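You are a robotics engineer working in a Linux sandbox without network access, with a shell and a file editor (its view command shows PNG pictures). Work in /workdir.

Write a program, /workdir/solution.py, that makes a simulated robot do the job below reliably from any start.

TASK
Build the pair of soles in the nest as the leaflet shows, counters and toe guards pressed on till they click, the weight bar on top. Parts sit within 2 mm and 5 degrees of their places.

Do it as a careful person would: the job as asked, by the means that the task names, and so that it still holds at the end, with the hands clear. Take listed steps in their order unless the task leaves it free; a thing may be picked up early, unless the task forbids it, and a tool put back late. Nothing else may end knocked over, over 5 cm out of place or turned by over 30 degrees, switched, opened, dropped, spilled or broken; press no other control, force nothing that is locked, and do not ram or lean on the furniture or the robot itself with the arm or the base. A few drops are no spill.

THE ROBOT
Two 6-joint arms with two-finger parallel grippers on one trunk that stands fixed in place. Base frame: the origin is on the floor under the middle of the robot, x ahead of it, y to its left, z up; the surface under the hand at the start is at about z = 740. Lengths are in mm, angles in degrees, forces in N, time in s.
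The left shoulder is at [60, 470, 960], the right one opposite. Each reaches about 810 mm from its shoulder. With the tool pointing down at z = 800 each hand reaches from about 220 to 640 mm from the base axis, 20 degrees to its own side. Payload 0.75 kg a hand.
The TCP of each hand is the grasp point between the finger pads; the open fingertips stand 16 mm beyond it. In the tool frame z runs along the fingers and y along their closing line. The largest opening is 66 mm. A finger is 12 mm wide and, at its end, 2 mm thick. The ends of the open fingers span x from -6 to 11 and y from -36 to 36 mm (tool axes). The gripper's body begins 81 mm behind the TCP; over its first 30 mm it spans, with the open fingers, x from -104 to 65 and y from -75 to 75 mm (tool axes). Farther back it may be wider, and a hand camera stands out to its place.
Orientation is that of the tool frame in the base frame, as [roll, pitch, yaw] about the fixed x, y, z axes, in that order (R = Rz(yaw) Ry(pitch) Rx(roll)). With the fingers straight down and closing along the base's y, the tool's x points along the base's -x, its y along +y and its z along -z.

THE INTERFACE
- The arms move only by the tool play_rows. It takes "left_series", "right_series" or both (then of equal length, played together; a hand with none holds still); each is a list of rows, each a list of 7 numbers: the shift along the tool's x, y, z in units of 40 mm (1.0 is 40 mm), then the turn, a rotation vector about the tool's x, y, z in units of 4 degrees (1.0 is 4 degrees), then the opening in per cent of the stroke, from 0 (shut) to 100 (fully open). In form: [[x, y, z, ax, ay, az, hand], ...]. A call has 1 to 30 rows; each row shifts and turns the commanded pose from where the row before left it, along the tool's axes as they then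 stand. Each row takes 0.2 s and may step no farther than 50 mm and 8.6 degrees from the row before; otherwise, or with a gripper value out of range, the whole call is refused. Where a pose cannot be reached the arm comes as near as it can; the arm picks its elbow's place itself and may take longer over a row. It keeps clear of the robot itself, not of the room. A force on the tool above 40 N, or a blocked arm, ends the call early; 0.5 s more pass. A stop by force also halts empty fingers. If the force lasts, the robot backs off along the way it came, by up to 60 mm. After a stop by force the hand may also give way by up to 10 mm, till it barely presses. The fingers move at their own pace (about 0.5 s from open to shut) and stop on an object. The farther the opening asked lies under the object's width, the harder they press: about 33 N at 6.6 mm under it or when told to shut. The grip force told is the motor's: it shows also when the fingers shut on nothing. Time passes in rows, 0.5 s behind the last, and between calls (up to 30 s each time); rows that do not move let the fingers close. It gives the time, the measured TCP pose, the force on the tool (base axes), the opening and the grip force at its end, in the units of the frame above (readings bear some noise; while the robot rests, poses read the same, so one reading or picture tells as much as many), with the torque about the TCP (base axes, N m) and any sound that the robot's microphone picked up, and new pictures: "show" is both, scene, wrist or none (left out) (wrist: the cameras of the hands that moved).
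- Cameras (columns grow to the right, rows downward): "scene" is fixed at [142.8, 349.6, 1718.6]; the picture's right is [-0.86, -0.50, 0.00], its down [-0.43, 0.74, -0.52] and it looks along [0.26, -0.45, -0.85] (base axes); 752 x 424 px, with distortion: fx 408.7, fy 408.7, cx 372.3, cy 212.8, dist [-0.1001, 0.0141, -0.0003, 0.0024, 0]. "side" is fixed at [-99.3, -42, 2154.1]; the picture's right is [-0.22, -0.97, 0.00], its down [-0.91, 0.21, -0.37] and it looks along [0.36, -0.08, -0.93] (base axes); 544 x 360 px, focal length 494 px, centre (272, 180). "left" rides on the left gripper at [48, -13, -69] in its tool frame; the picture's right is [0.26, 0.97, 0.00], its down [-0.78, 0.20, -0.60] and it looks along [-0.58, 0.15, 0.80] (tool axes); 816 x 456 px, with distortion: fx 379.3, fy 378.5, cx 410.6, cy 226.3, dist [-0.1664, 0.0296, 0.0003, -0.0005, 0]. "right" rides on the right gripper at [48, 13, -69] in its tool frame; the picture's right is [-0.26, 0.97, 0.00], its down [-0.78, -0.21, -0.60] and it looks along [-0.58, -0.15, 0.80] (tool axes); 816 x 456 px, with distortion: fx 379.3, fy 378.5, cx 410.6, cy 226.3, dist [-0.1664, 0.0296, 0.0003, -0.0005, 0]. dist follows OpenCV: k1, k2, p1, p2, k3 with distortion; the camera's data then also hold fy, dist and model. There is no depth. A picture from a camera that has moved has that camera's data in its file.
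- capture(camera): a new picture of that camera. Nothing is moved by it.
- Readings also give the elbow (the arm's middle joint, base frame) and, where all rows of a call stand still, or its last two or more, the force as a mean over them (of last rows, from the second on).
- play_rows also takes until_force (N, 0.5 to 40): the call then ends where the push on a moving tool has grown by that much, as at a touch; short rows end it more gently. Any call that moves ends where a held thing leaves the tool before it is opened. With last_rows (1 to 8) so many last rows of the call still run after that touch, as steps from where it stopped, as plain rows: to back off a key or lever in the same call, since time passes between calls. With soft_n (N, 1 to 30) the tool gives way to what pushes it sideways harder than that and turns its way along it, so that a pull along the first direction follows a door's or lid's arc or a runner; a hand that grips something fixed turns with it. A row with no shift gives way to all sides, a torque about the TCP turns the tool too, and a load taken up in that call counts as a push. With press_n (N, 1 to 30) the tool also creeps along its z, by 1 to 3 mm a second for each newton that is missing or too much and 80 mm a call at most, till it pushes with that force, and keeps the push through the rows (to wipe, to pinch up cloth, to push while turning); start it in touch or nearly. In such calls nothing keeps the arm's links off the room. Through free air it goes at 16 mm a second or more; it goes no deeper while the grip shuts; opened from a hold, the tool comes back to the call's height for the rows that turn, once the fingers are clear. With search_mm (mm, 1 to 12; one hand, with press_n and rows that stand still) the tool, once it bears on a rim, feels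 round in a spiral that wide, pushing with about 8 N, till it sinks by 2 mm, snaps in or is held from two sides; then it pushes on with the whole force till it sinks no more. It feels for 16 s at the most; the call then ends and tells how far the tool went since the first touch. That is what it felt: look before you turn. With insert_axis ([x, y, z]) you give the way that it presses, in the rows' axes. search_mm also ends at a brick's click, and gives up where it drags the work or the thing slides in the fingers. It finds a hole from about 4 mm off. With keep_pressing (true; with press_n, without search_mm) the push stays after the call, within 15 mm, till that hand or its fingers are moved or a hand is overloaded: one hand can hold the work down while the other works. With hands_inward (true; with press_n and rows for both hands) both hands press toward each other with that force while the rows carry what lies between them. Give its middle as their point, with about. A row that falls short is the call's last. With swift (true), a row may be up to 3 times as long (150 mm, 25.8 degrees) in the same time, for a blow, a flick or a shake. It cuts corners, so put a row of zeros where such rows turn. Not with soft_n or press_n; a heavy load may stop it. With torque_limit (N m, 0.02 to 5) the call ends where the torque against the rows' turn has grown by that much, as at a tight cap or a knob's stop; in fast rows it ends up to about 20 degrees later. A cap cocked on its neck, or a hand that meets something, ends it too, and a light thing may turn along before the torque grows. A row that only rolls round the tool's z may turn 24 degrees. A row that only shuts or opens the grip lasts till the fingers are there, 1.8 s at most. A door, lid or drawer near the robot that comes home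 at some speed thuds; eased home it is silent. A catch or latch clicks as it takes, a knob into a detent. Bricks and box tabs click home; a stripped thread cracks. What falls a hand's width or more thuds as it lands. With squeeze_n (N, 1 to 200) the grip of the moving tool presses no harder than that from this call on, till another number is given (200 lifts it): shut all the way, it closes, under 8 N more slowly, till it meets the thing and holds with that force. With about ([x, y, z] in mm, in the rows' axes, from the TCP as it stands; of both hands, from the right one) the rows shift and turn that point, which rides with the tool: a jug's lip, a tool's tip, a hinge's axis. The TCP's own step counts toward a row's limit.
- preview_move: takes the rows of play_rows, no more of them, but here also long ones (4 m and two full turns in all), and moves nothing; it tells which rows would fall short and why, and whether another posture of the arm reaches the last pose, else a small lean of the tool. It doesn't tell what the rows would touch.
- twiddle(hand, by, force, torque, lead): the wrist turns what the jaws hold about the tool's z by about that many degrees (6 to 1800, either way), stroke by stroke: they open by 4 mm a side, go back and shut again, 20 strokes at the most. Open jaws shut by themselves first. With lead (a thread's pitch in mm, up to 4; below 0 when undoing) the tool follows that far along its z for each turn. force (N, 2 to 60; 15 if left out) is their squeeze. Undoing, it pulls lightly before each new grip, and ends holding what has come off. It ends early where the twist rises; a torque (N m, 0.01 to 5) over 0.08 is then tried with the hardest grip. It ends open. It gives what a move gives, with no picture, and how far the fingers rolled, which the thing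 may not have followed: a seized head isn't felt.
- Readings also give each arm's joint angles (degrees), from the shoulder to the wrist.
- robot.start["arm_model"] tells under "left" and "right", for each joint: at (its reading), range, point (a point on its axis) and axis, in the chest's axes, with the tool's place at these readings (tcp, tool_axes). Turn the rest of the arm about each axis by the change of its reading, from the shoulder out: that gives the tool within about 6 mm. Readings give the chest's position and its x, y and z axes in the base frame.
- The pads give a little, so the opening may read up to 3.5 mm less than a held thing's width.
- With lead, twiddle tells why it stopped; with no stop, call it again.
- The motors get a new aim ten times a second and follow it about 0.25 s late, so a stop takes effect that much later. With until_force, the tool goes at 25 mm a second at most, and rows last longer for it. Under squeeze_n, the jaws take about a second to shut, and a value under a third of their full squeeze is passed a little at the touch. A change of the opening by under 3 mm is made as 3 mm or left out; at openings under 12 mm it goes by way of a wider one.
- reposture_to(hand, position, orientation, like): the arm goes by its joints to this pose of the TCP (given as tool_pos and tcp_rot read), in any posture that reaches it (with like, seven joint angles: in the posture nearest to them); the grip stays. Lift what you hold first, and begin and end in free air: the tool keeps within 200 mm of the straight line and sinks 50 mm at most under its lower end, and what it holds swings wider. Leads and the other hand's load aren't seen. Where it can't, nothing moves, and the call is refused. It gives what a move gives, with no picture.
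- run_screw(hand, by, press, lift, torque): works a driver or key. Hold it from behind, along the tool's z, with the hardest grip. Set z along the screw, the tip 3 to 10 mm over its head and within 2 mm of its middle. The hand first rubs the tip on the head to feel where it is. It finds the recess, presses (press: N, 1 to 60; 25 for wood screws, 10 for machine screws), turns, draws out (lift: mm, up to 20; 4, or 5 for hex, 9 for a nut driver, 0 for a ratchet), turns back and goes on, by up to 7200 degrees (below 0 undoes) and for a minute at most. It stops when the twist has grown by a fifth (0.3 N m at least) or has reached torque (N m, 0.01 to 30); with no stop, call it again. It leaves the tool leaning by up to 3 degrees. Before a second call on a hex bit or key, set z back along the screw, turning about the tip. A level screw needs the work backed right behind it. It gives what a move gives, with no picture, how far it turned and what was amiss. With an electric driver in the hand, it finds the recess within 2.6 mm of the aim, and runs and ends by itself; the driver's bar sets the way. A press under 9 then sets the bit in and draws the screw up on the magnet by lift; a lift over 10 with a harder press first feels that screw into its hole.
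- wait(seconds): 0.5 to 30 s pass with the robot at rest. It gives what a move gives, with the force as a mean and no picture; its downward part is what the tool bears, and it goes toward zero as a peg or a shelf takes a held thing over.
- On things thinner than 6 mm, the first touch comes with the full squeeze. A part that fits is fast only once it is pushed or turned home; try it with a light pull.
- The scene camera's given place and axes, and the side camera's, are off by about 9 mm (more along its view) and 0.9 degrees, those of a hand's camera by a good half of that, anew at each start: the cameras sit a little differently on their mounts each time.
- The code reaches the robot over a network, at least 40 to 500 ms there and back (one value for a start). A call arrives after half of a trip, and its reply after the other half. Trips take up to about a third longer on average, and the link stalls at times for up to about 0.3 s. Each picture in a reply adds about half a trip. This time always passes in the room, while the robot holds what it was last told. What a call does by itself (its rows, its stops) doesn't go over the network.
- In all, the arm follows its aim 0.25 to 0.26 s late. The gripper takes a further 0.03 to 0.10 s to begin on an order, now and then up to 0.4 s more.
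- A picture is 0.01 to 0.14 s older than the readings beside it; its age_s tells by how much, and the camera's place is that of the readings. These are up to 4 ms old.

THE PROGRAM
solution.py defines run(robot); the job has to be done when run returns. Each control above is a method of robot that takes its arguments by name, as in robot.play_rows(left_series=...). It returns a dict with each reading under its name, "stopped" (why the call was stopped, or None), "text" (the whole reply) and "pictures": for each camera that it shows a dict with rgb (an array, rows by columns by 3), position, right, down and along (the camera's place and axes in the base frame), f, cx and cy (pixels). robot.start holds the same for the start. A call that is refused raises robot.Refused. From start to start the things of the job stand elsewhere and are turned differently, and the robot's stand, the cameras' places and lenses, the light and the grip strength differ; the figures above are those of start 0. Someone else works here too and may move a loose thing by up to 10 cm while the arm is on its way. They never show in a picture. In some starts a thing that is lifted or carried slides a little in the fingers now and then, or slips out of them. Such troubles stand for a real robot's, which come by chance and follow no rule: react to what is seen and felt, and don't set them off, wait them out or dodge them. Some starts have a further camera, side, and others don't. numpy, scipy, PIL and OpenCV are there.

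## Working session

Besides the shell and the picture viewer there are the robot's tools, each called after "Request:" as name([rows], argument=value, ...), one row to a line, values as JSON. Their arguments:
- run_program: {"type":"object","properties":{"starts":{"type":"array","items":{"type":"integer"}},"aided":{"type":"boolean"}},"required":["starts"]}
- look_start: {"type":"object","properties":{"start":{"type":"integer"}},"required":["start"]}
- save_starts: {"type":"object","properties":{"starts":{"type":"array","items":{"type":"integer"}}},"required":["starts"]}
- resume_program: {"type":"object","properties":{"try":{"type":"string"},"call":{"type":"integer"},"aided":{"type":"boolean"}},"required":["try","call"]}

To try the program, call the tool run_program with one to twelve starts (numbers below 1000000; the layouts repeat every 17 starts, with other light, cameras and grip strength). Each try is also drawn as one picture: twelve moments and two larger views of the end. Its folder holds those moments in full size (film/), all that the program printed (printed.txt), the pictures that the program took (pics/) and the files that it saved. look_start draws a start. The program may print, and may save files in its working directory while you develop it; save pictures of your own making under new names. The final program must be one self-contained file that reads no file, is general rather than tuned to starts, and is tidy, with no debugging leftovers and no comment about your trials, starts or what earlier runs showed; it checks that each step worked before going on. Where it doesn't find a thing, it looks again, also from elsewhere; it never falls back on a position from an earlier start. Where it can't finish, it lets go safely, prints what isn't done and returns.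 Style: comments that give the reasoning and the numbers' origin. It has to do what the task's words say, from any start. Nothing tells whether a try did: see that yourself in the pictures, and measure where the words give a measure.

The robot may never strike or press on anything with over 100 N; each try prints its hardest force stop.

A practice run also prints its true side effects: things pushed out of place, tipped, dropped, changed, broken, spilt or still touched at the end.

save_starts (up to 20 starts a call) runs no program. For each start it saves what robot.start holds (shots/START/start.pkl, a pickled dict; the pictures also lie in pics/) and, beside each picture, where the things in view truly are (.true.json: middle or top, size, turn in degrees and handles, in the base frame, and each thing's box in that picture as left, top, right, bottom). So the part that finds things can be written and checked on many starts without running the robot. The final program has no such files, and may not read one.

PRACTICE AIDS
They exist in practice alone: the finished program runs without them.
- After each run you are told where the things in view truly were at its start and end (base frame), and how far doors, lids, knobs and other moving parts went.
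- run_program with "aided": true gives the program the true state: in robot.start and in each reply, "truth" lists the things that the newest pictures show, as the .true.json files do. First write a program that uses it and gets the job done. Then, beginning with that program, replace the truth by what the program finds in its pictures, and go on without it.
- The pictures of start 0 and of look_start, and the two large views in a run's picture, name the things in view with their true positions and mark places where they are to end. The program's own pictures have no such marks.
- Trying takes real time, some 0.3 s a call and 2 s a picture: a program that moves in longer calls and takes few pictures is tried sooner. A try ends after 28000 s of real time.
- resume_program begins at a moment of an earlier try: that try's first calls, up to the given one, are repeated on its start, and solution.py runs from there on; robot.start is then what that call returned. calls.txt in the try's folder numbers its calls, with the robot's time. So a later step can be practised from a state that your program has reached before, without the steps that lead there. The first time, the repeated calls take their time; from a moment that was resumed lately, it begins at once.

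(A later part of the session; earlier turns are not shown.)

Request:
run_program(starts=[73,74,75,76,77,78,79,80,81,82,83,84])

```text
start 73: the program ran to its end; ended at 1363 s after 571 calls; force stops 0; side effects: none; picture: runs/047_start73/film.png
truly, at the start (base frame, mm): left outsole middle [326.0, 109.0, 745.0], turned -94.0 degrees; left midsole middle [308.0, 215.0, 747.0], turned -89.0 degrees; heel cushion middle [504.0, 153.0, 744.0], turned -175.0 degrees; ball pad middle [652.0, 151.0, 744.0], turned 55.0 degrees; side pad middle [554.0, 177.0, 744.0], turned -125.0 degrees; shank middle [559.0, 405.0, 742.0], turned 171.0 degrees; left insole middle [368.0, 345.0, 752.0], turned -76.0 degrees; right outsole middle [299.0, -326.0, 745.0], turned -85.0 degrees; right midsole middle [291.0, -436.0, 747.0], turned -92.0 degrees; heel cushion middle [490.0, -399.0, 744.0], turned 14.0 degrees; ball pad middle [622.0, -486.0, 744.0], turned 57.0 degrees; side pad middle [441.0, -490.0, 744.0], turned 168.0 degrees; shank middle [545.0, -498.0, 742.0], turned 178.0 degrees; right insole middle [293.0, -523.0, 752.0], turned -90.0 degrees; weight bar middle [470.0, -105.0, 746.0], turned -90.0 degrees; left heel counter middle [530.0, 81.0, 757.0], turned 1.0 degrees
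truly, at the end (base frame, mm): left outsole middle [320.0, -55.0, 753.0], turned -90.0 degrees; left midsole middle [320.0, -55.0, 759.0], turned -90.0 degrees; heel cushion middle [252.0, -55.0, 762.0], turned 156.0 degrees; ball pad middle [370.0, -71.0, 762.0], turned -91.0 degrees; left insole middle [321.0, -55.0, 768.0], turned -90.0 degrees; right outsole middle [320.0, -155.0, 753.0], turned -91.0 degrees; right midsole middle [320.0, -155.0, 759.0], turned -90.0 degrees; heel cushion middle [252.0, -155.0, 762.0], turned 13.0 degrees; ball pad middle [371.0, -138.0, 762.0], turned 91.0 degrees; side pad middle [362.0, -171.0, 762.0], turned 167.0 degrees; shank middle [307.0, -159.0, 764.0], turned 90.0 degrees; right insole middle [320.0, -155.0, 768.0], turned -90.0 degrees; weight bar middle [320.0, -105.0, 776.0], turned -90.0 degrees; left heel counter middle [250.0, -55.0, 775.0], turned -90.0 degrees; left toe guard middle [401.0, -55.0, 769.0], turned -93.0 degrees; right heel counter middle [251.0, -154.0, 775.0], turned -90.0 degrees
Both soles are built, with the weight bar on top.

start 74: the program ran to its end; ended at 1393 s after 562 calls; force stops 0; side effects: none; picture: runs/047_start74/film.png
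truly, at the start (base frame, mm): left outsole middle [287.0, 205.0, 745.0], turned -85.0 degrees; left midsole middle [272.0, 322.0, 747.0], turned -91.0 degrees; heel cushion middle [609.0, 251.0, 744.0], turned -177.0 degrees; ball pad middle [457.0, 335.0, 744.0], turned 133.0 degrees; side pad middle [676.0, 324.0, 744.0], turned -150.0 degrees; shank middle [512.0, 523.0, 742.0], turned 149.0 degrees; left insole middle [308.0, 442.0, 752.0], turned -101.0 degrees; right outsole middle [313.0, -217.0, 745.0], turned -91.0 degrees; right midsole middle [288.0, -313.0, 747.0], turned -87.0 degrees; heel cushion middle [498.0, -185.0, 744.0], turned 151.0 degrees; ball pad middle [426.0, -336.0, 744.0], turned -119.0 degrees; side pad middle [494.0, -438.0, 744.0], turned 113.0 degrees; shank middle [411.0, -46.0, 753.0], turned 126.0 degrees; right insole middle [328.0, -417.0, 752.0], turned -96.0 degrees; weight bar middle [470.0, -5.0, 746.0], turned -90.0 degrees; left heel counter middle [507.0, 203.0, 757.0], turned 140.0 degrees
truly, at the end (base frame, mm): left outsole middle [320.0, 45.0, 753.0], turned -90.0 degrees; left midsole middle [320.0, 45.0, 759.0], turned -90.0 degrees; ball pad middle [370.0, 30.0, 762.0], turned 90.0 degrees; shank middle [306.0, 49.0, 764.0], turned 90.0 degrees; left insole middle [320.0, 45.0, 768.0], turned -90.0 degrees; right outsole middle [320.0, -55.0, 753.0], turned -90.0 degrees; right midsole middle [320.0, -55.0, 759.0], turned -90.0 degrees; heel cushion middle [252.0, -55.0, 762.0], turned 153.0 degrees; ball pad middle [371.0, -40.0, 762.0], turned -90.0 degrees; side pad middle [362.0, -72.0, 762.0], turned 114.0 degrees; shank middle [307.0, -60.0, 764.0], turned 90.0 degrees; right insole middle [320.0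, -56.0, 768.0], turned -90.0 degrees; weight bar middle [320.0, -5.0, 776.0], turned -90.0 degrees; left heel counter middle [251.0, 45.0, 775.0], turned -90.0 degrees; left toe guard middle [401.0, 45.0, 769.0], turned -91.0 degrees; right heel counter middle [251.0, -55.0, 775.0], turned -90.0 degrees
Both soles are built, with the weight bar on top.

start 75: the program ran to its end; ended at 1632 s after 728 calls; force stops 0; side effects: none; picture: runs/047_start75/film.png
truly, at the start (base frame, mm): left outsole middle [370.0, 170.0, 745.0], turned -92.0 degrees; left midsole middle [343.0, 265.0, 747.0], turned -90.0 degrees; heel cushion middle [526.0, 444.0, 744.0], turned -168.0 degrees; ball pad middle [582.0, 76.0, 744.0], turned 92.0 degrees; side pad middle [244.0, 459.0, 744.0], turned -6.0 degrees; shank middle [488.0, 337.0, 742.0], turned -51.0 degrees; left insole middle [333.0, 352.0, 752.0], turned -88.0 degrees; right outsole middle [322.0, -267.0, 745.0], turned -88.0 degrees; right midsole middle [416.0, -385.0, 747.0], turned -91.0 degrees; heel cushion middle [606.0, -473.0, 744.0], turned 21.0 degrees; ball pad middle [542.0, -499.0, 744.0], turned 108.0 degrees; side pad middle [576.0, -326.0, 744.0], turned -128.0 degrees; shank middle [291.0, -276.0, 746.0], turned -111.0 degrees; right insole middle [343.0, -473.0, 752.0], turned -90.0 degrees; weight bar middle [520.0, -55.0, 746.0], turned -90.0 degrees; left heel counter middle [562.0, 203.0, 757.0], turned 168.0 degrees
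truly, at the end (base frame, mm): left outsole middle [370.0, -5.0, 753.0], turned -89.0 degrees; left midsole middle [370.0, -5.0, 759.0], turned -90.0 degrees; ball pad middle [421.0, -20.0, 762.0], turned 91.0 degrees; side pad middle [412.0, 11.0, 762.0], turned 86.0 degrees; left insole middle [370.0, -4.0, 768.0], turned -90.0 degrees; right outsole middle [370.0, -105.0, 753.0], turned -90.0 degrees; right midsole middle [370.0, -106.0, 759.0], turned -91.0 degrees; heel cushion middle [301.0, -104.0, 762.0], turned 20.0 degrees; ball pad middle [421.0, -90.0, 762.0], turned 86.0 degrees; side pad middle [411.0, -122.0, 762.0], turned -133.0 degrees; shank middle [356.0, -109.0, 764.0], turned -90.0 degrees; right insole middle [370.0, -106.0, 768.0], turned -91.0 degrees; weight bar middle [370.0, -54.0, 776.0], turned -90.0 degrees; left heel counter middle [300.0, -5.0, 775.0], turned -89.0 degrees; left toe guard middle [451.0, -4.0, 769.0], turned -89.0 degrees; right heel counter middle [301.0, -105.0, 775.0], turned -90.0 degrees
Both soles are built, with the weight bar on top.

start 76: the program ran to its end; ended at 1231 s after 545 calls; force stops 0; side effects: none; picture: runs/047_start76/film.png
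truly, at the start (base frame, mm): left outsole middle [322.0, 162.0, 745.0], turned -85.0 degrees; left midsole middle [272.0, 275.0, 747.0], turned -88.0 degrees; heel cushion middle [539.0, 152.0, 744.0], turned -48.0 degrees; ball pad middle [426.0, 456.0, 744.0], turned 22.0 degrees; side pad middle [665.0, 281.0, 744.0], turned -5.0 degrees; shank middle [358.0, 64.0, 754.0], turned -173.0 degrees; left insole middle [293.0, 363.0, 752.0], turned -90.0 degrees; right outsole middle [307.0, -285.0, 745.0], turned -89.0 degrees; right midsole middle [277.0, -384.0, 747.0], turned -88.0 degrees; heel cushion middle [670.0, -318.0, 744.0], turned -7.0 degrees; ball pad middle [564.0, -306.0, 744.0], turned 62.0 degrees; side pad middle [517.0, -255.0, 744.0], turned -101.0 degrees; shank middle [434.0, -483.0, 742.0], turned 159.0 degrees; right insole middle [293.0, -473.0, 752.0], turned -89.0 degrees; weight bar middle [476.0, -37.0, 746.0], turned -83.0 degrees; left heel counter middle [580.0, 247.0, 757.0], turned 140.0 degrees
truly, at the end (base frame, mm): left outsole middle [320.0, -5.0, 753.0], turned -90.0 degrees; left midsole middle [321.0, -5.0, 759.0], turned -90.0 degrees; ball pad middle [372.0, -21.0, 762.0], turned 90.0 degrees; side pad middle [362.0, 11.0, 762.0], turned -5.0 degrees; shank middle [308.0, -1.0, 764.0], turned 89.0 degrees; left insole middle [320.0, -4.0, 768.0], turned -91.0 degrees; right outsole middle [320.0, -105.0, 753.0], turned -90.0 degrees; right midsole middle [320.0, -105.0, 759.0], turned -90.0 degrees; heel cushion middle [252.0, -105.0, 762.0], turned 83.0 degrees; ball pad middle [371.0, -89.0, 762.0], turned 93.0 degrees; side pad middle [362.0, -121.0, 762.0], turned -100.0 degrees; shank middle [306.0, -109.0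, 764.0], turned 90.0 degrees; right insole middle [319.0, -105.0, 768.0], turned -90.0 degrees; weight bar middle [320.0, -54.0, 776.0], turned -90.0 degrees; left heel counter middle [251.0, -4.0, 775.0], turned -92.0 degrees; left toe guard middle [401.0, -5.0, 769.0], turned -90.0 degrees
Both soles are built, with the weight bar on top.

start 77: the program ran to its end; ended at 1495 s after 593 calls; force stops 0; side effects: none; picture: runs/047_start77/film.png
truly, at the start (base frame, mm): left outsole middle [281.0, 50.0, 745.0], turned -85.0 degrees; left midsole middle [265.0, 168.0, 747.0], turned -93.0 degrees; heel cushion middle [696.0, 138.0, 744.0], turned 33.0 degrees; ball pad middle [451.0, 235.0, 744.0], turned 175.0 degrees; side pad middle [425.0, 179.0, 744.0], turned 112.0 degrees; shank middle [603.0, 209.0, 742.0], turned -172.0 degrees; left insole middle [283.0, 283.0, 752.0], turned -86.0 degrees; right outsole middle [287.0, -373.0, 745.0], turned -87.0 degrees; right midsole middle [353.0, -478.0, 747.0], turned -92.0 degrees; heel cushion middle [575.0, -489.0, 744.0], turned -135.0 degrees; ball pad middle [620.0, -567.0, 744.0], turned 122.0 degrees; side pad middle [427.0, -579.0, 744.0], turned 156.0 degrees; shank middle [425.0, -364.0, 742.0], turned -47.0 degrees; right insole middle [298.0, -575.0, 752.0], turned -88.0 degrees; weight bar middle [467.0, -176.0, 746.0], turned -92.0 degrees; left heel counter middle [476.0, 72.0, 757.0], turned -135.0 degrees
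truly, at the end (base frame, mm): left outsole middle [320.0, -105.0, 753.0], turned -90.0 degrees; left midsole middle [320.0, -105.0, 759.0], turned -90.0 degrees; heel cushion middle [251.0, -105.0, 762.0], turned 93.0 degrees; ball pad middle [371.0, -120.0, 762.0], turned 92.0 degrees; side pad middle [361.0, -89.0, 762.0], turned 117.0 degrees; shank middle [306.0, -102.0, 764.0], turned 90.0 degrees; left insole middle [320.0, -104.0, 768.0], turned -90.0 degrees; right outsole middle [320.0, -205.0, 753.0], turned -90.0 degrees; right midsole middle [320.0, -205.0, 759.0], turned -90.0 degrees; heel cushion middle [251.0, -204.0, 762.0], turned -135.0 degrees; ball pad middle [371.0, -188.0, 762.0], turned 91.0 degrees; shank middle [306.0, -208.0, 764.0], turned -90.0 degrees; right insole middle [320.0, -205.0, 768.0], turned -90.0 degrees; weight bar middle [320.0, -155.0, 776.0], turned -90.0 degrees; left heel counter middle [251.0, -105.0, 775.0], turned -90.0 degrees; left toe guard middle [401.0, -105.0, 769.0], turned -89.0 degrees
Both soles are built, with the weight bar on top.

start 78: the program ran to its end; ended at 1615 s after 634 calls; force stops 0; side effects: none; picture: runs/047_start78/film.png
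truly, at the start (base frame, mm): left outsole middle [326.0, 53.0, 745.0], turned -85.0 degrees; left midsole middle [359.0, 170.0, 747.0], turned -88.0 degrees; heel cushion middle [548.0, -127.0, 744.0], turned -97.0 degrees; ball pad middle [560.0, 94.0, 744.0], turned 28.0 degrees; side pad middle [505.0, 111.0, 744.0], turned -91.0 degrees; shank middle [623.0, 99.0, 742.0], turned 74.0 degrees; left insole middle [321.0, 259.0, 752.0], turned -90.0 degrees; right outsole middle [294.0, -377.0, 745.0], turned -90.0 degrees; right midsole middle [294.0, -479.0, 747.0], turned -91.0 degrees; heel cushion middle [430.0, -410.0, 744.0], turned -120.0 degrees; ball pad middle [542.0, -334.0, 744.0], turned 103.0 degrees; side pad middle [446.0, -514.0, 744.0], turned 28.0 degrees; shank middle [469.0, -461.0, 742.0], turned 90.0 degrees; right insole middle [294.0, -566.0, 752.0], turned -91.0 degrees; weight bar middle [468.0, -141.0, 746.0], turned -89.0 degrees; left heel counter middle [598.0, 176.0, 757.0], turned 116.0 degrees
truly, at the end (base frame, mm): left outsole middle [320.0, -104.0, 753.0], turned -90.0 degrees; left midsole middle [320.0, -105.0, 759.0], turned -90.0 degrees; heel cushion middle [252.0, -105.0, 762.0], turned 52.0 degrees; ball pad middle [371.0, -122.0, 762.0], turned -90.0 degrees; shank middle [306.0, -102.0, 764.0], turned -91.0 degrees; left insole middle [320.0, -105.0, 768.0], turned -90.0 degrees; right outsole middle [321.0, -206.0, 753.0], turned -90.0 degrees; right midsole middle [320.0, -205.0, 759.0], turned -89.0 degrees; heel cushion middle [252.0, -206.0, 762.0], turned -120.0 degrees; ball pad middle [370.0, -188.0, 762.0], turned 94.0 degrees; shank middle [306.0, -209.0, 764.0], turned 90.0 degrees; right insole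 middle [320.0, -205.0, 768.0], turned -89.0 degrees; weight bar middle [320.0, -155.0, 776.0], turned -90.0 degrees; left heel counter middle [251.0, -104.0, 775.0], turned -90.0 degrees; left toe guard middle [401.0, -104.0, 769.0], turned -90.0 degrees; right heel counter middle [251.0, -206.0, 775.0], turned -89.0 degrees
Both soles are built, with the weight bar on top.

start 79: the program ran to its end; ended at 1235 s after 575 calls; force stops 0; side effects: none; picture: runs/047_start79/film.png
truly, at the start (base frame, mm): left outsole middle [295.0, 163.0, 745.0], turned -84.0 degrees; left midsole middle [277.0, 270.0, 747.0], turned -89.0 degrees; heel cushion middle [659.0, 229.0, 744.0], turned -93.0 degrees; ball pad middle [441.0, 214.0, 744.0], turned 122.0 degrees; side pad middle [550.0, 421.0, 744.0], turned -135.0 degrees; shank middle [636.0, 282.0, 742.0], turned -127.0 degrees; left insole middle [287.0, 365.0, 752.0], turned -91.0 degrees; right outsole middle [277.0, -262.0, 745.0], turned -96.0 degrees; right midsole middle [270.0, -380.0, 747.0], turned -90.0 degrees; heel cushion middle [576.0, -464.0, 744.0], turned -143.0 degrees; ball pad middle [660.0, -330.0, 744.0], turned -77.0 degrees; side pad middle [553.0, -352.0, 744.0], turned 150.0 degrees; shank middle [440.0, -202.0, 742.0], turned -99.0 degrees; right insole middle [311.0, -470.0, 752.0], turned -88.0 degrees; weight bar middle [470.0, -55.0, 746.0], turned -90.0 degrees; left heel counter middle [514.0, 197.0, 757.0], turned -82.0 degrees
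truly, at the end (base frame, mm): left outsole middle [321.0, -5.0, 753.0], turned -89.0 degrees; left midsole middle [321.0, -5.0, 759.0], turned -90.0 degrees; heel cushion middle [253.0, -5.0, 762.0], turned 177.0 degrees; ball pad middle [371.0, -21.0, 762.0], turned 90.0 degrees; side pad middle [362.0, 11.0, 762.0], turned -135.0 degrees; shank middle [307.0, -1.0, 764.0], turned -91.0 degrees; left insole middle [321.0, -4.0, 768.0], turned -89.0 degrees; right outsole middle [320.0, -105.0, 753.0], turned -90.0 degrees; right midsole middle [320.0, -105.0, 759.0], turned -90.0 degrees; heel cushion middle [252.0, -106.0, 762.0], turned -144.0 degrees; ball pad middle [370.0, -89.0, 762.0], turned -88.0 degrees; side pad middle [361.0, -121.0, 762.0], turned 150.0 degrees; shank middle [306.0, -109.0, 764.0], turned -90.0 degrees; right insole middle [319.0, -106.0, 768.0], turned -90.0 degrees; weight bar middle [320.0, -55.0, 776.0], turned -90.0 degrees; left heel counter middle [251.0, -5.0, 775.0], turned -90.0 degrees
Both soles are built, with the weight bar on top.

start 80: the program ran to its end; ended at 1138 s after 517 calls; force stops 0; side effects: none; picture: runs/047_start80/film.png
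truly, at the start (base frame, mm): left outsole middle [335.0, 266.0, 745.0], turned -87.0 degrees; left midsole middle [359.0, 368.0, 747.0], turned -92.0 degrees; heel cushion middle [681.0, 433.0, 744.0], turned 143.0 degrees; ball pad middle [568.0, 473.0, 744.0], turned 94.0 degrees; side pad middle [507.0, 378.0, 744.0], turned -159.0 degrees; shank middle [614.0, 309.0, 742.0], turned -71.0 degrees; left insole middle [316.0, 492.0, 752.0], turned -85.0 degrees; right outsole middle [343.0, -170.0, 745.0], turned -90.0 degrees; right midsole middle [355.0, -284.0, 747.0], turned -93.0 degrees; heel cushion middle [593.0, -110.0, 744.0], turned 133.0 degrees; ball pad middle [500.0, -334.0, 744.0], turned -16.0 degrees; side pad middle [477.0, -151.0, 744.0], turned 48.0 degrees; shank middle [350.0, -111.0, 742.0], turned -133.0 degrees; right insole middle [368.0, -379.0, 752.0], turned -90.0 degrees; weight bar middle [520.0, 45.0, 746.0], turned -90.0 degrees; left heel counter middle [519.0, 247.0, 757.0], turned -157.0 degrees
truly, at the end (base frame, mm): left outsole middle [371.0, 95.0, 753.0], turned -90.0 degrees; left midsole middle [371.0, 95.0, 759.0], turned -89.0 degrees; heel cushion middle [302.0, 94.0, 762.0], turned 144.0 degrees; ball pad middle [421.0, 80.0, 762.0], turned 92.0 degrees; side pad middle [411.0, 111.0, 762.0], turned -157.0 degrees; shank middle [357.0, 99.0, 764.0], turned -89.0 degrees; left insole middle [370.0, 95.0, 768.0], turned -90.0 degrees; right outsole middle [370.0, -5.0, 753.0], turned -90.0 degrees; right midsole middle [370.0, -5.0, 759.0], turned -90.0 degrees; heel cushion middle [301.0, -5.0, 762.0], turned 103.0 degrees; ball pad middle [420.0, 12.0, 762.0], turned -89.0 degrees; shank middle [357.0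, -9.0, 764.0], turned -89.0 degrees; right insole middle [370.0, -5.0, 768.0], turned -90.0 degrees; weight bar middle [370.0, 45.0, 776.0], turned -90.0 degrees; left heel counter middle [301.0, 95.0, 775.0], turned -89.0 degrees; left toe guard middle [452.0, 96.0, 769.0], turned -90.0 degrees
Both soles are built, with the weight bar on top.

start 81: the program ran to its end; ended at 1422 s after 546 calls; force stops 0; side effects: none; picture: runs/047_start81/film.png
truly, at the start (base frame, mm): left outsole middle [312.0, 206.0, 745.0], turned -91.0 degrees; left midsole middle [274.0, 304.0, 747.0], turned -93.0 degrees; heel cushion middle [568.0, 429.0, 744.0], turned 113.0 degrees; ball pad middle [633.0, 297.0, 744.0], turned 149.0 degrees; side pad middle [519.0, 183.0, 744.0], turned -62.0 degrees; shank middle [523.0, 279.0, 742.0], turned -120.0 degrees; left insole middle [262.0, 440.0, 752.0], turned -92.0 degrees; right outsole middle [268.0, -211.0, 745.0], turned -89.0 degrees; right midsole middle [281.0, -313.0, 747.0], turned -85.0 degrees; heel cushion middle [593.0, -257.0, 744.0], turned -174.0 degrees; ball pad middle [439.0, -313.0, 744.0], turned 43.0 degrees; side pad middle [563.0, -442.0, 744.0], turned -55.0 degrees; shank middle [579.0, -318.0, 742.0], turned 62.0 degrees; right insole middle [288.0, -414.0, 752.0], turned -91.0 degrees; weight bar middle [470.0, -5.0, 746.0], turned -90.0 degrees; left heel counter middle [430.0, 373.0, 757.0], turned 169.0 degrees
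truly, at the end (base frame, mm): left outsole middle [320.0, 46.0, 753.0], turned -90.0 degrees; left midsole middle [320.0, 47.0, 759.0], turned -90.0 degrees; heel cushion middle [252.0, 47.0, 762.0], turned 143.0 degrees; ball pad middle [371.0, 31.0, 762.0], turned 89.0 degrees; side pad middle [362.0, 61.0, 762.0], turned -64.0 degrees; shank middle [306.0, 51.0, 764.0], turned -91.0 degrees; left insole middle [320.0, 45.0, 768.0], turned -90.0 degrees; right outsole middle [320.0, -56.0, 753.0], turned -90.0 degrees; right midsole middle [320.0, -56.0, 759.0], turned -90.0 degrees; heel cushion middle [252.0, -55.0, 762.0], turned -21.0 degrees; ball pad middle [371.0, -39.0, 762.0], turned 90.0 degrees; shank middle [307.0, -59.0, 764.0], turned 90.0 degrees; right insole middle [320.0, -56.0, 768.0], turned -90.0 degrees; weight bar middle [320.0, -5.0, 776.0], turned -90.0 degrees; left heel counter middle [251.0, 46.0, 775.0], turned -90.0 degrees; left toe guard middle [401.0, 46.0, 769.0], turned -91.0 degrees
Both soles are built, with the weight bar on top.

start 82: the program ran to its end; ended at 1648 s after 701 calls; force stops 0; side effects: none; picture: runs/047_start82/film.png
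truly, at the start (base frame, mm): left outsole middle [284.0, 22.0, 745.0], turned -91.0 degrees; left midsole middle [291.0, 122.0, 747.0], turned -94.0 degrees; heel cushion middle [561.0, 235.0, 744.0], turned 139.0 degrees; ball pad middle [528.0, -50.0, 744.0], turned 54.0 degrees; side pad middle [261.0, 324.0, 744.0], turned 68.0 degrees; shank middle [436.0, 186.0, 742.0], turned 149.0 degrees; left insole middle [293.0, 213.0, 752.0], turned -90.0 degrees; right outsole middle [310.0, -406.0, 745.0], turned -84.0 degrees; right midsole middle [309.0, -521.0, 747.0], turned -85.0 degrees; heel cushion middle [510.0, -306.0, 744.0], turned 90.0 degrees; ball pad middle [594.0, -559.0, 744.0], turned 28.0 degrees; side pad middle [456.0, -523.0, 744.0], turned 28.0 degrees; shank middle [350.0, -302.0, 754.0], turned 50.0 degrees; right insole middle [293.0, -623.0, 752.0], turned -90.0 degrees; weight bar middle [464.0, -164.0, 746.0], turned -90.0 degrees; left heel counter middle [482.0, 69.0, 757.0], turned 22.0 degrees
truly, at the end (base frame, mm): left outsole middle [320.0, -155.0, 753.0], turned -90.0 degrees; left midsole middle [320.0, -154.0, 759.0], turned -90.0 degrees; heel cushion middle [252.0, -154.0, 762.0], turned 138.0 degrees; ball pad middle [371.0, -171.0, 762.0], turned 90.0 degrees; side pad middle [362.0, -139.0, 762.0], turned -141.0 degrees; shank middle [306.0, -151.0, 764.0], turned 89.0 degrees; left insole middle [319.0, -155.0, 768.0], turned -90.0 degrees; right outsole middle [320.0, -256.0, 753.0], turned -90.0 degrees; right midsole middle [320.0, -255.0, 759.0], turned -90.0 degrees; heel cushion middle [253.0, -255.0, 762.0], turned 90.0 degrees; ball pad middle [371.0, -238.0, 762.0], turned 91.0 degrees; shank middle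 [307.0, -258.0, 764.0], turned -90.0 degrees; right insole middle [320.0, -255.0, 768.0], turned -90.0 degrees; weight bar middle [449.0, -170.0, 746.0], turned -90.0 degrees; left heel counter middle [250.0, -155.0, 775.0], turned -89.0 degrees; left toe guard middle [401.0, -154.0, 769.0], turned -89.0 degrees
Not done: weight bar (no arm can take the weight bar).

start 83: the program ran to its end; ended at 1250 s after 581 calls; force stops 0; side effects: none; picture: runs/047_start83/film.png
truly, at the start (base frame, mm): left outsole middle [360.0, 116.0, 745.0], turned -94.0 degrees; left midsole middle [293.0, 215.0, 747.0], turned -90.0 degrees; heel cushion middle [480.0, 339.0, 744.0], turned -153.0 degrees; ball pad middle [551.0, 341.0, 744.0], turned 47.0 degrees; side pad middle [609.0, 214.0, 744.0], turned -52.0 degrees; shank middle [442.0, 74.0, 750.0], turned -149.0 degrees; left insole middle [285.0, 328.0, 752.0], turned -82.0 degrees; right outsole middle [298.0, -316.0, 745.0], turned -102.0 degrees; right midsole middle [299.0, -428.0, 747.0], turned -88.0 degrees; heel cushion middle [593.0, -364.0, 744.0], turned -48.0 degrees; ball pad middle [586.0, -519.0, 744.0], turned 43.0 degrees; side pad middle [621.0, -462.0, 744.0], turned -105.0 degrees; shank middle [409.0, -191.0, 754.0], turned 66.0 degrees; right insole middle [276.0, -518.0, 752.0], turned -90.0 degrees; weight bar middle [470.0, -105.0, 746.0], turned -90.0 degrees; left heel counter middle [533.0, 167.0, 757.0], turned -172.0 degrees
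truly, at the end (base frame, mm): left outsole middle [320.0, -55.0, 753.0], turned -89.0 degrees; left midsole middle [320.0, -54.0, 759.0], turned -90.0 degrees; heel cushion middle [252.0, -55.0, 762.0], turned -122.0 degrees; ball pad middle [371.0, -69.0, 762.0], turned -90.0 degrees; side pad middle [362.0, -39.0, 762.0], turned -51.0 degrees; left insole middle [320.0, -54.0, 768.0], turned -89.0 degrees; right outsole middle [320.0, -155.0, 753.0], turned -90.0 degrees; right midsole middle [320.0, -155.0, 759.0], turned -91.0 degrees; heel cushion middle [252.0, -154.0, 762.0], turned 72.0 degrees; ball pad middle [372.0, -139.0, 762.0], turned 90.0 degrees; side pad middle [362.0, -171.0, 762.0], turned -106.0 degrees; shank middle [307.0, -158.0, 764.0], turned 90.0 degrees; right insole middle [319.0, -155.0, 768.0], turned -91.0 degrees; weight bar middle [320.0, -105.0, 776.0], turned -90.0 degrees; left heel counter middle [251.0, -55.0, 775.0], turned -90.0 degrees; left toe guard middle [401.0, -54.0, 769.0], turned -89.0 degrees
Both soles are built, with the weight bar on top.

start 84: the program ran to its end; ended at 1246 s after 553 calls; force stops 0; side effects: none; picture: runs/047_start84/film.png
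truly, at the start (base frame, mm): left outsole middle [374.0, 259.0, 745.0], turned -85.0 degrees; left midsole middle [338.0, 358.0, 747.0], turned -89.0 degrees; heel cushion middle [585.0, 540.0, 744.0], turned 62.0 degrees; ball pad middle [528.0, 263.0, 744.0], turned 144.0 degrees; side pad middle [573.0, 313.0, 744.0], turned 68.0 degrees; shank middle [462.0, 187.0, 742.0], turned -90.0 degrees; left insole middle [394.0, 448.0, 752.0], turned -89.0 degrees; right outsole middle [363.0, -157.0, 745.0], turned -83.0 degrees; right midsole middle [385.0, -278.0, 747.0], turned -85.0 degrees; heel cushion middle [553.0, -392.0, 744.0], turned 158.0 degrees; ball pad middle [619.0, -265.0, 744.0], turned 63.0 degrees; side pad middle [648.0, -323.0, 744.0], turned -171.0 degrees; shank middle [651.0, -253.0, 742.0], turned -17.0 degrees; right insole middle [324.0, -375.0, 752.0], turned -91.0 degrees; weight bar middle [520.0, 45.0, 746.0], turned -90.0 degrees; left heel counter middle [660.0, 304.0, 757.0], turned -141.0 degrees
truly, at the end (base frame, mm): left outsole middle [370.0, 95.0, 753.0], turned -90.0 degrees; left midsole middle [370.0, 95.0, 759.0], turned -90.0 degrees; heel cushion middle [301.0, 95.0, 762.0], turned 63.0 degrees; ball pad middle [421.0, 79.0, 762.0], turned 91.0 degrees; side pad middle [412.0, 111.0, 762.0], turned 68.0 degrees; shank middle [356.0, 98.0, 764.0], turned -91.0 degrees; left insole middle [369.0, 95.0, 768.0], turned -90.0 degrees; right outsole middle [370.0, -5.0, 753.0], turned -90.0 degrees; right midsole middle [370.0, -5.0, 759.0], turned -90.0 degrees; heel cushion middle [302.0, -6.0, 762.0], turned 157.0 degrees; ball pad middle [420.0, 12.0, 762.0], turned 91.0 degrees; side pad middle [412.0, -20.0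, 762.0], turned -170.0 degrees; shank middle [356.0, -9.0, 764.0], turned -89.0 degrees; right insole middle [370.0, -5.0, 768.0], turned -90.0 degrees; weight bar middle [370.0, 45.0, 776.0], turned -90.0 degrees; left heel counter middle [301.0, 95.0, 775.0], turned -89.0 degrees
Both soles are built, with the weight bar on top.
```

View /workdir/runs/047_start82/film.png

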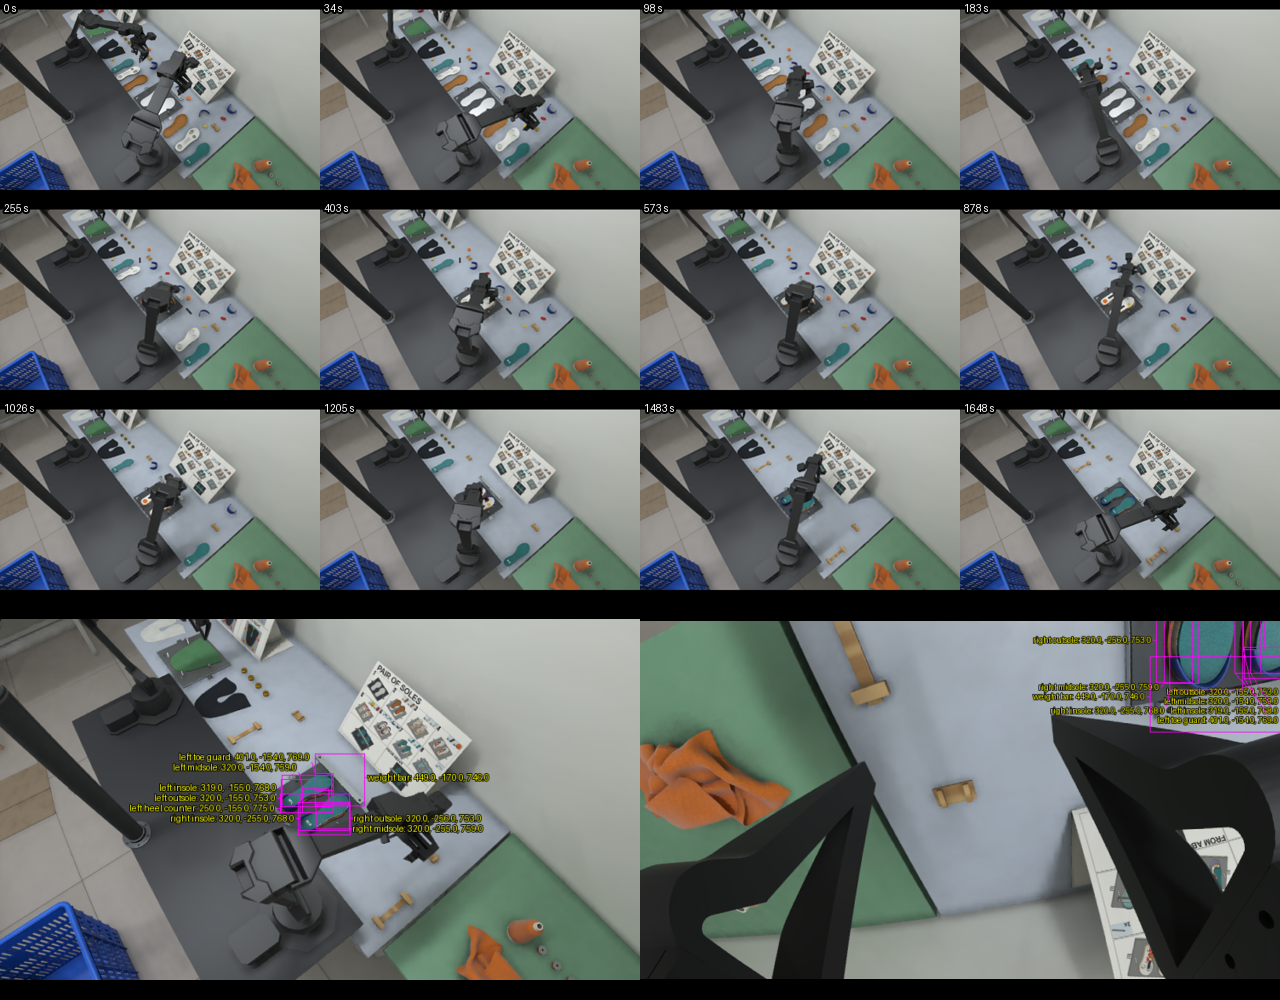

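```bash
cd /workdir; ls runs/047_start82/film | head -30; tail -5 runs/047_start82/calls.txt | cut -c1-200; ls runs/047_start82/pics | wc -l; ls runs/047_start82/pics | tail -8; cat tmp/eq.py
```

```text
00_0s.png
01_34s.png
02_98s.png
03_183s.png
04_255s.png
05_403s.png
06_573s.png
07_878s.png
08_1026s.png
09_1205s.png
10_1483s.png
11_1648s.png
697 1631.0 s play_rows
698 1635.7 s play_rows
699 1638.8 s play_rows
700 1643.1 s play_rows
701 1648.3 s play_rows
500
756_right.json
756_right.png
757_right.json
757_right.png
758_right.json
758_right.png
759_right.json
759_right.png
import sys,pickle,glob,os,time,cv2,importlib.util
cv2.setNumThreads(1)
path,run,out=sys.argv[1:4]
spec=importlib.util.spec_from_file_location('sol',path);m=importlib.util.module_from_spec(spec);spec.loader.exec_module(m)
class Fake:
    class Refused(Exception): pass
    def __init__(s,run):
        s.start,s.L=pickle.load(open(run+'/log.pkl','rb'));s.n=0;s.calls=[]
        fs=[f for f in sorted(glob.glob(run+'/pics/*.png'),key=lambda f:(int(os.path.basename(f).split('_')[0]),f)) if '/000_' not in f]
        ks=[(m,c) for m,(_,_,r) in enumerate(s.L,1) for c in sorted(r.get('pictures') or {})]
        s.f=dict(zip(ks,fs[len(fs)-len(ks):]))
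    def next(s,**kw):
        s.calls.append(kw);s.n+=1;r=dict(s.L[s.n-1][2])
        r['pictures']={c:{'rgb':cv2.imread(s.f[s.n,c])[...,::-1]} for c in r.get('pictures') or {}}
        return r
    play_rows=capture=next
R=Fake(run)
try: m.run(R)
except Exception as e: print('exc',repr(e))
print(len(R.calls),len(R.L))
pickle.dump(R.calls,open(out,'wb'))
```

```bash
cd /workdir && ls runs/047_start82/pics/*.png | sed 's/.*\///' | tail -75 | tr '\n' ' '; cat runs/047_start82/pics/759_right.json | head -c 600; echo; awk '$2>1380' runs/047_start82/calls.txt | awk '{printf "%s:%s:%s ", $1,$2,substr($4,1,1)}'
```

```text
611_right.png 617_right.png 619_right.png 625_right.png 626_right.png 630_right.png 634_right.png 635_right.png 639_right.png 643_right.png 644_right.png 650_right.png 654_right.png 655_right.png 658_right.png 662_right.png 663_right.png 664_right.png 665_right.png 670_right.png 675_right.png 678_right.png 685_right.png 687_right.png 690_right.png 693_right.png 697_right.png 698_right.png 703_right.png 707_right.png 708_right.png 709_right.png 710_right.png 716_right.png 717_right.png 718_right.png 720_right.png 721_right.png 722_right.png 723_right.png 724_right.png 725_right.png 726_right.png 727_right.png 728_right.png 729_right.png 730_right.png 731_right.png 732_right.png 733_right.png 734_right.png 735_right.png 736_right.png 737_right.png 738_right.png 739_right.png 741_right.png 742_right.png 743_right.png 744_right.png 745_right.png 746_right.png 747_right.png 748_right.png 749_right.png 750_right.png 751_right.png 752_right.png 753_right.png 754_right.png 755_right.png 756_right.png 757_right.png 758_right.png 759_right.png {"position": [395.7, -216.7, 931.2], "right": [-0.5886, 0.8074, 0.0392], "down": [0.6497, 0.4436, 0.6173], "along": [0.4811,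 0.3889, -0.7857], "f": 379.3, "cx": 410.6, "cy": 226.3, "fy": 378.5, "dist": [-0.1664, 0.0296, 0.0003, -0.0005, 0], "model": "radial", "age_s": 0.03}
609:1381.0:p 610:1383.3:p 611:1384.9:p 612:1386.3:p 613:1387.5:p 614:1392.0:p 615:1394.5:p 616:1396.1:p 617:1397.5:p 618:1398.9:p 619:1399.0:c 620:1400.6:p 621:1401.8:p 622:1403.8:p 623:1406.4:p 624:1407.8:p 625:1409.2:p 626:1410.6:p 627:1412.0:p 628:1412.1:c 629:1413.9:p 630:1414.0:c 631:1416.6:p 632:1418.0:p 633:1418.1:c 634:1420.7:p 635:1422.1:p 636:1422.2:c 637:1423.9:p 638:1424.9:p 639:1426.1:p 640:1429.0:p 641:1433.7:p 642:1441.0:p 643:1443.6:p 644:1445.6:p 645:1446.8:p 646:1447.1:c 647:1448.5:p 648:1449.5:p 649:1450.7:p 650:1453.6:p 651:1458.4:p 652:1462.2:p 653:1464.4:p 654:1466.6:p 655:1468.4:p 656:1469.4:p 657:1472.9:p 658:1473.7:p 659:1475.9:p 660:1479.0:p 661:1483.3:p 662:1488.0:p 663:1491.3:p 664:1494.6:p 665:1499.5:p 666:1502.5:p 667:1506.8:p 668:1511.7:p 669:1514.9:p 670:1519.4:p 671:1524.1:p 672:1527.3:p 673:1531.6:p 674:1536.3:p 675:1539.6:p 676:1543.9:p 677:1548.7:p 678:1551.8:p 679:1556.4:p 680:1561.0:p 681:1564.0:p 682:1568.5:p 683:1573.2:p 684:1576.5:p 685:1581.0:p 686:1585.6:p 687:1588.8:p 688:1593.5:p 689:1598.5:p 690:1601.8:p 691:1606.3:p 692:1611.3:p 693:1614.5:p 694:1618.8:p 695:1623.6:p 696:1626.7:p 697:1631.0:p 698:1635.7:p 699:1638.8:p 700:1643.1:p 701:1648.3:p 
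```

```bash
cd /workdir && python - <<'EOF'
import cv2,glob,os,numpy as np
fs=sorted(glob.glob('runs/047_start82/pics/*.png'),key=lambda f:int(os.path.basename(f).split('_')[0]))
sel=fs[-62:-32]
ims=[]
for f in sel:
    im=cv2.resize(cv2.imread(f),(326,182));cv2.putText(im,os.path.basename(f)[:-4],(3,15),0,.5,(0,255,255),1);ims.append(im)
cv2.imwrite('tmp/sheet.png',np.vstack([np.hstack(ims[i:i+5]) for i in range(0,30,5)]))
EOF
```

```text
(no output)
```

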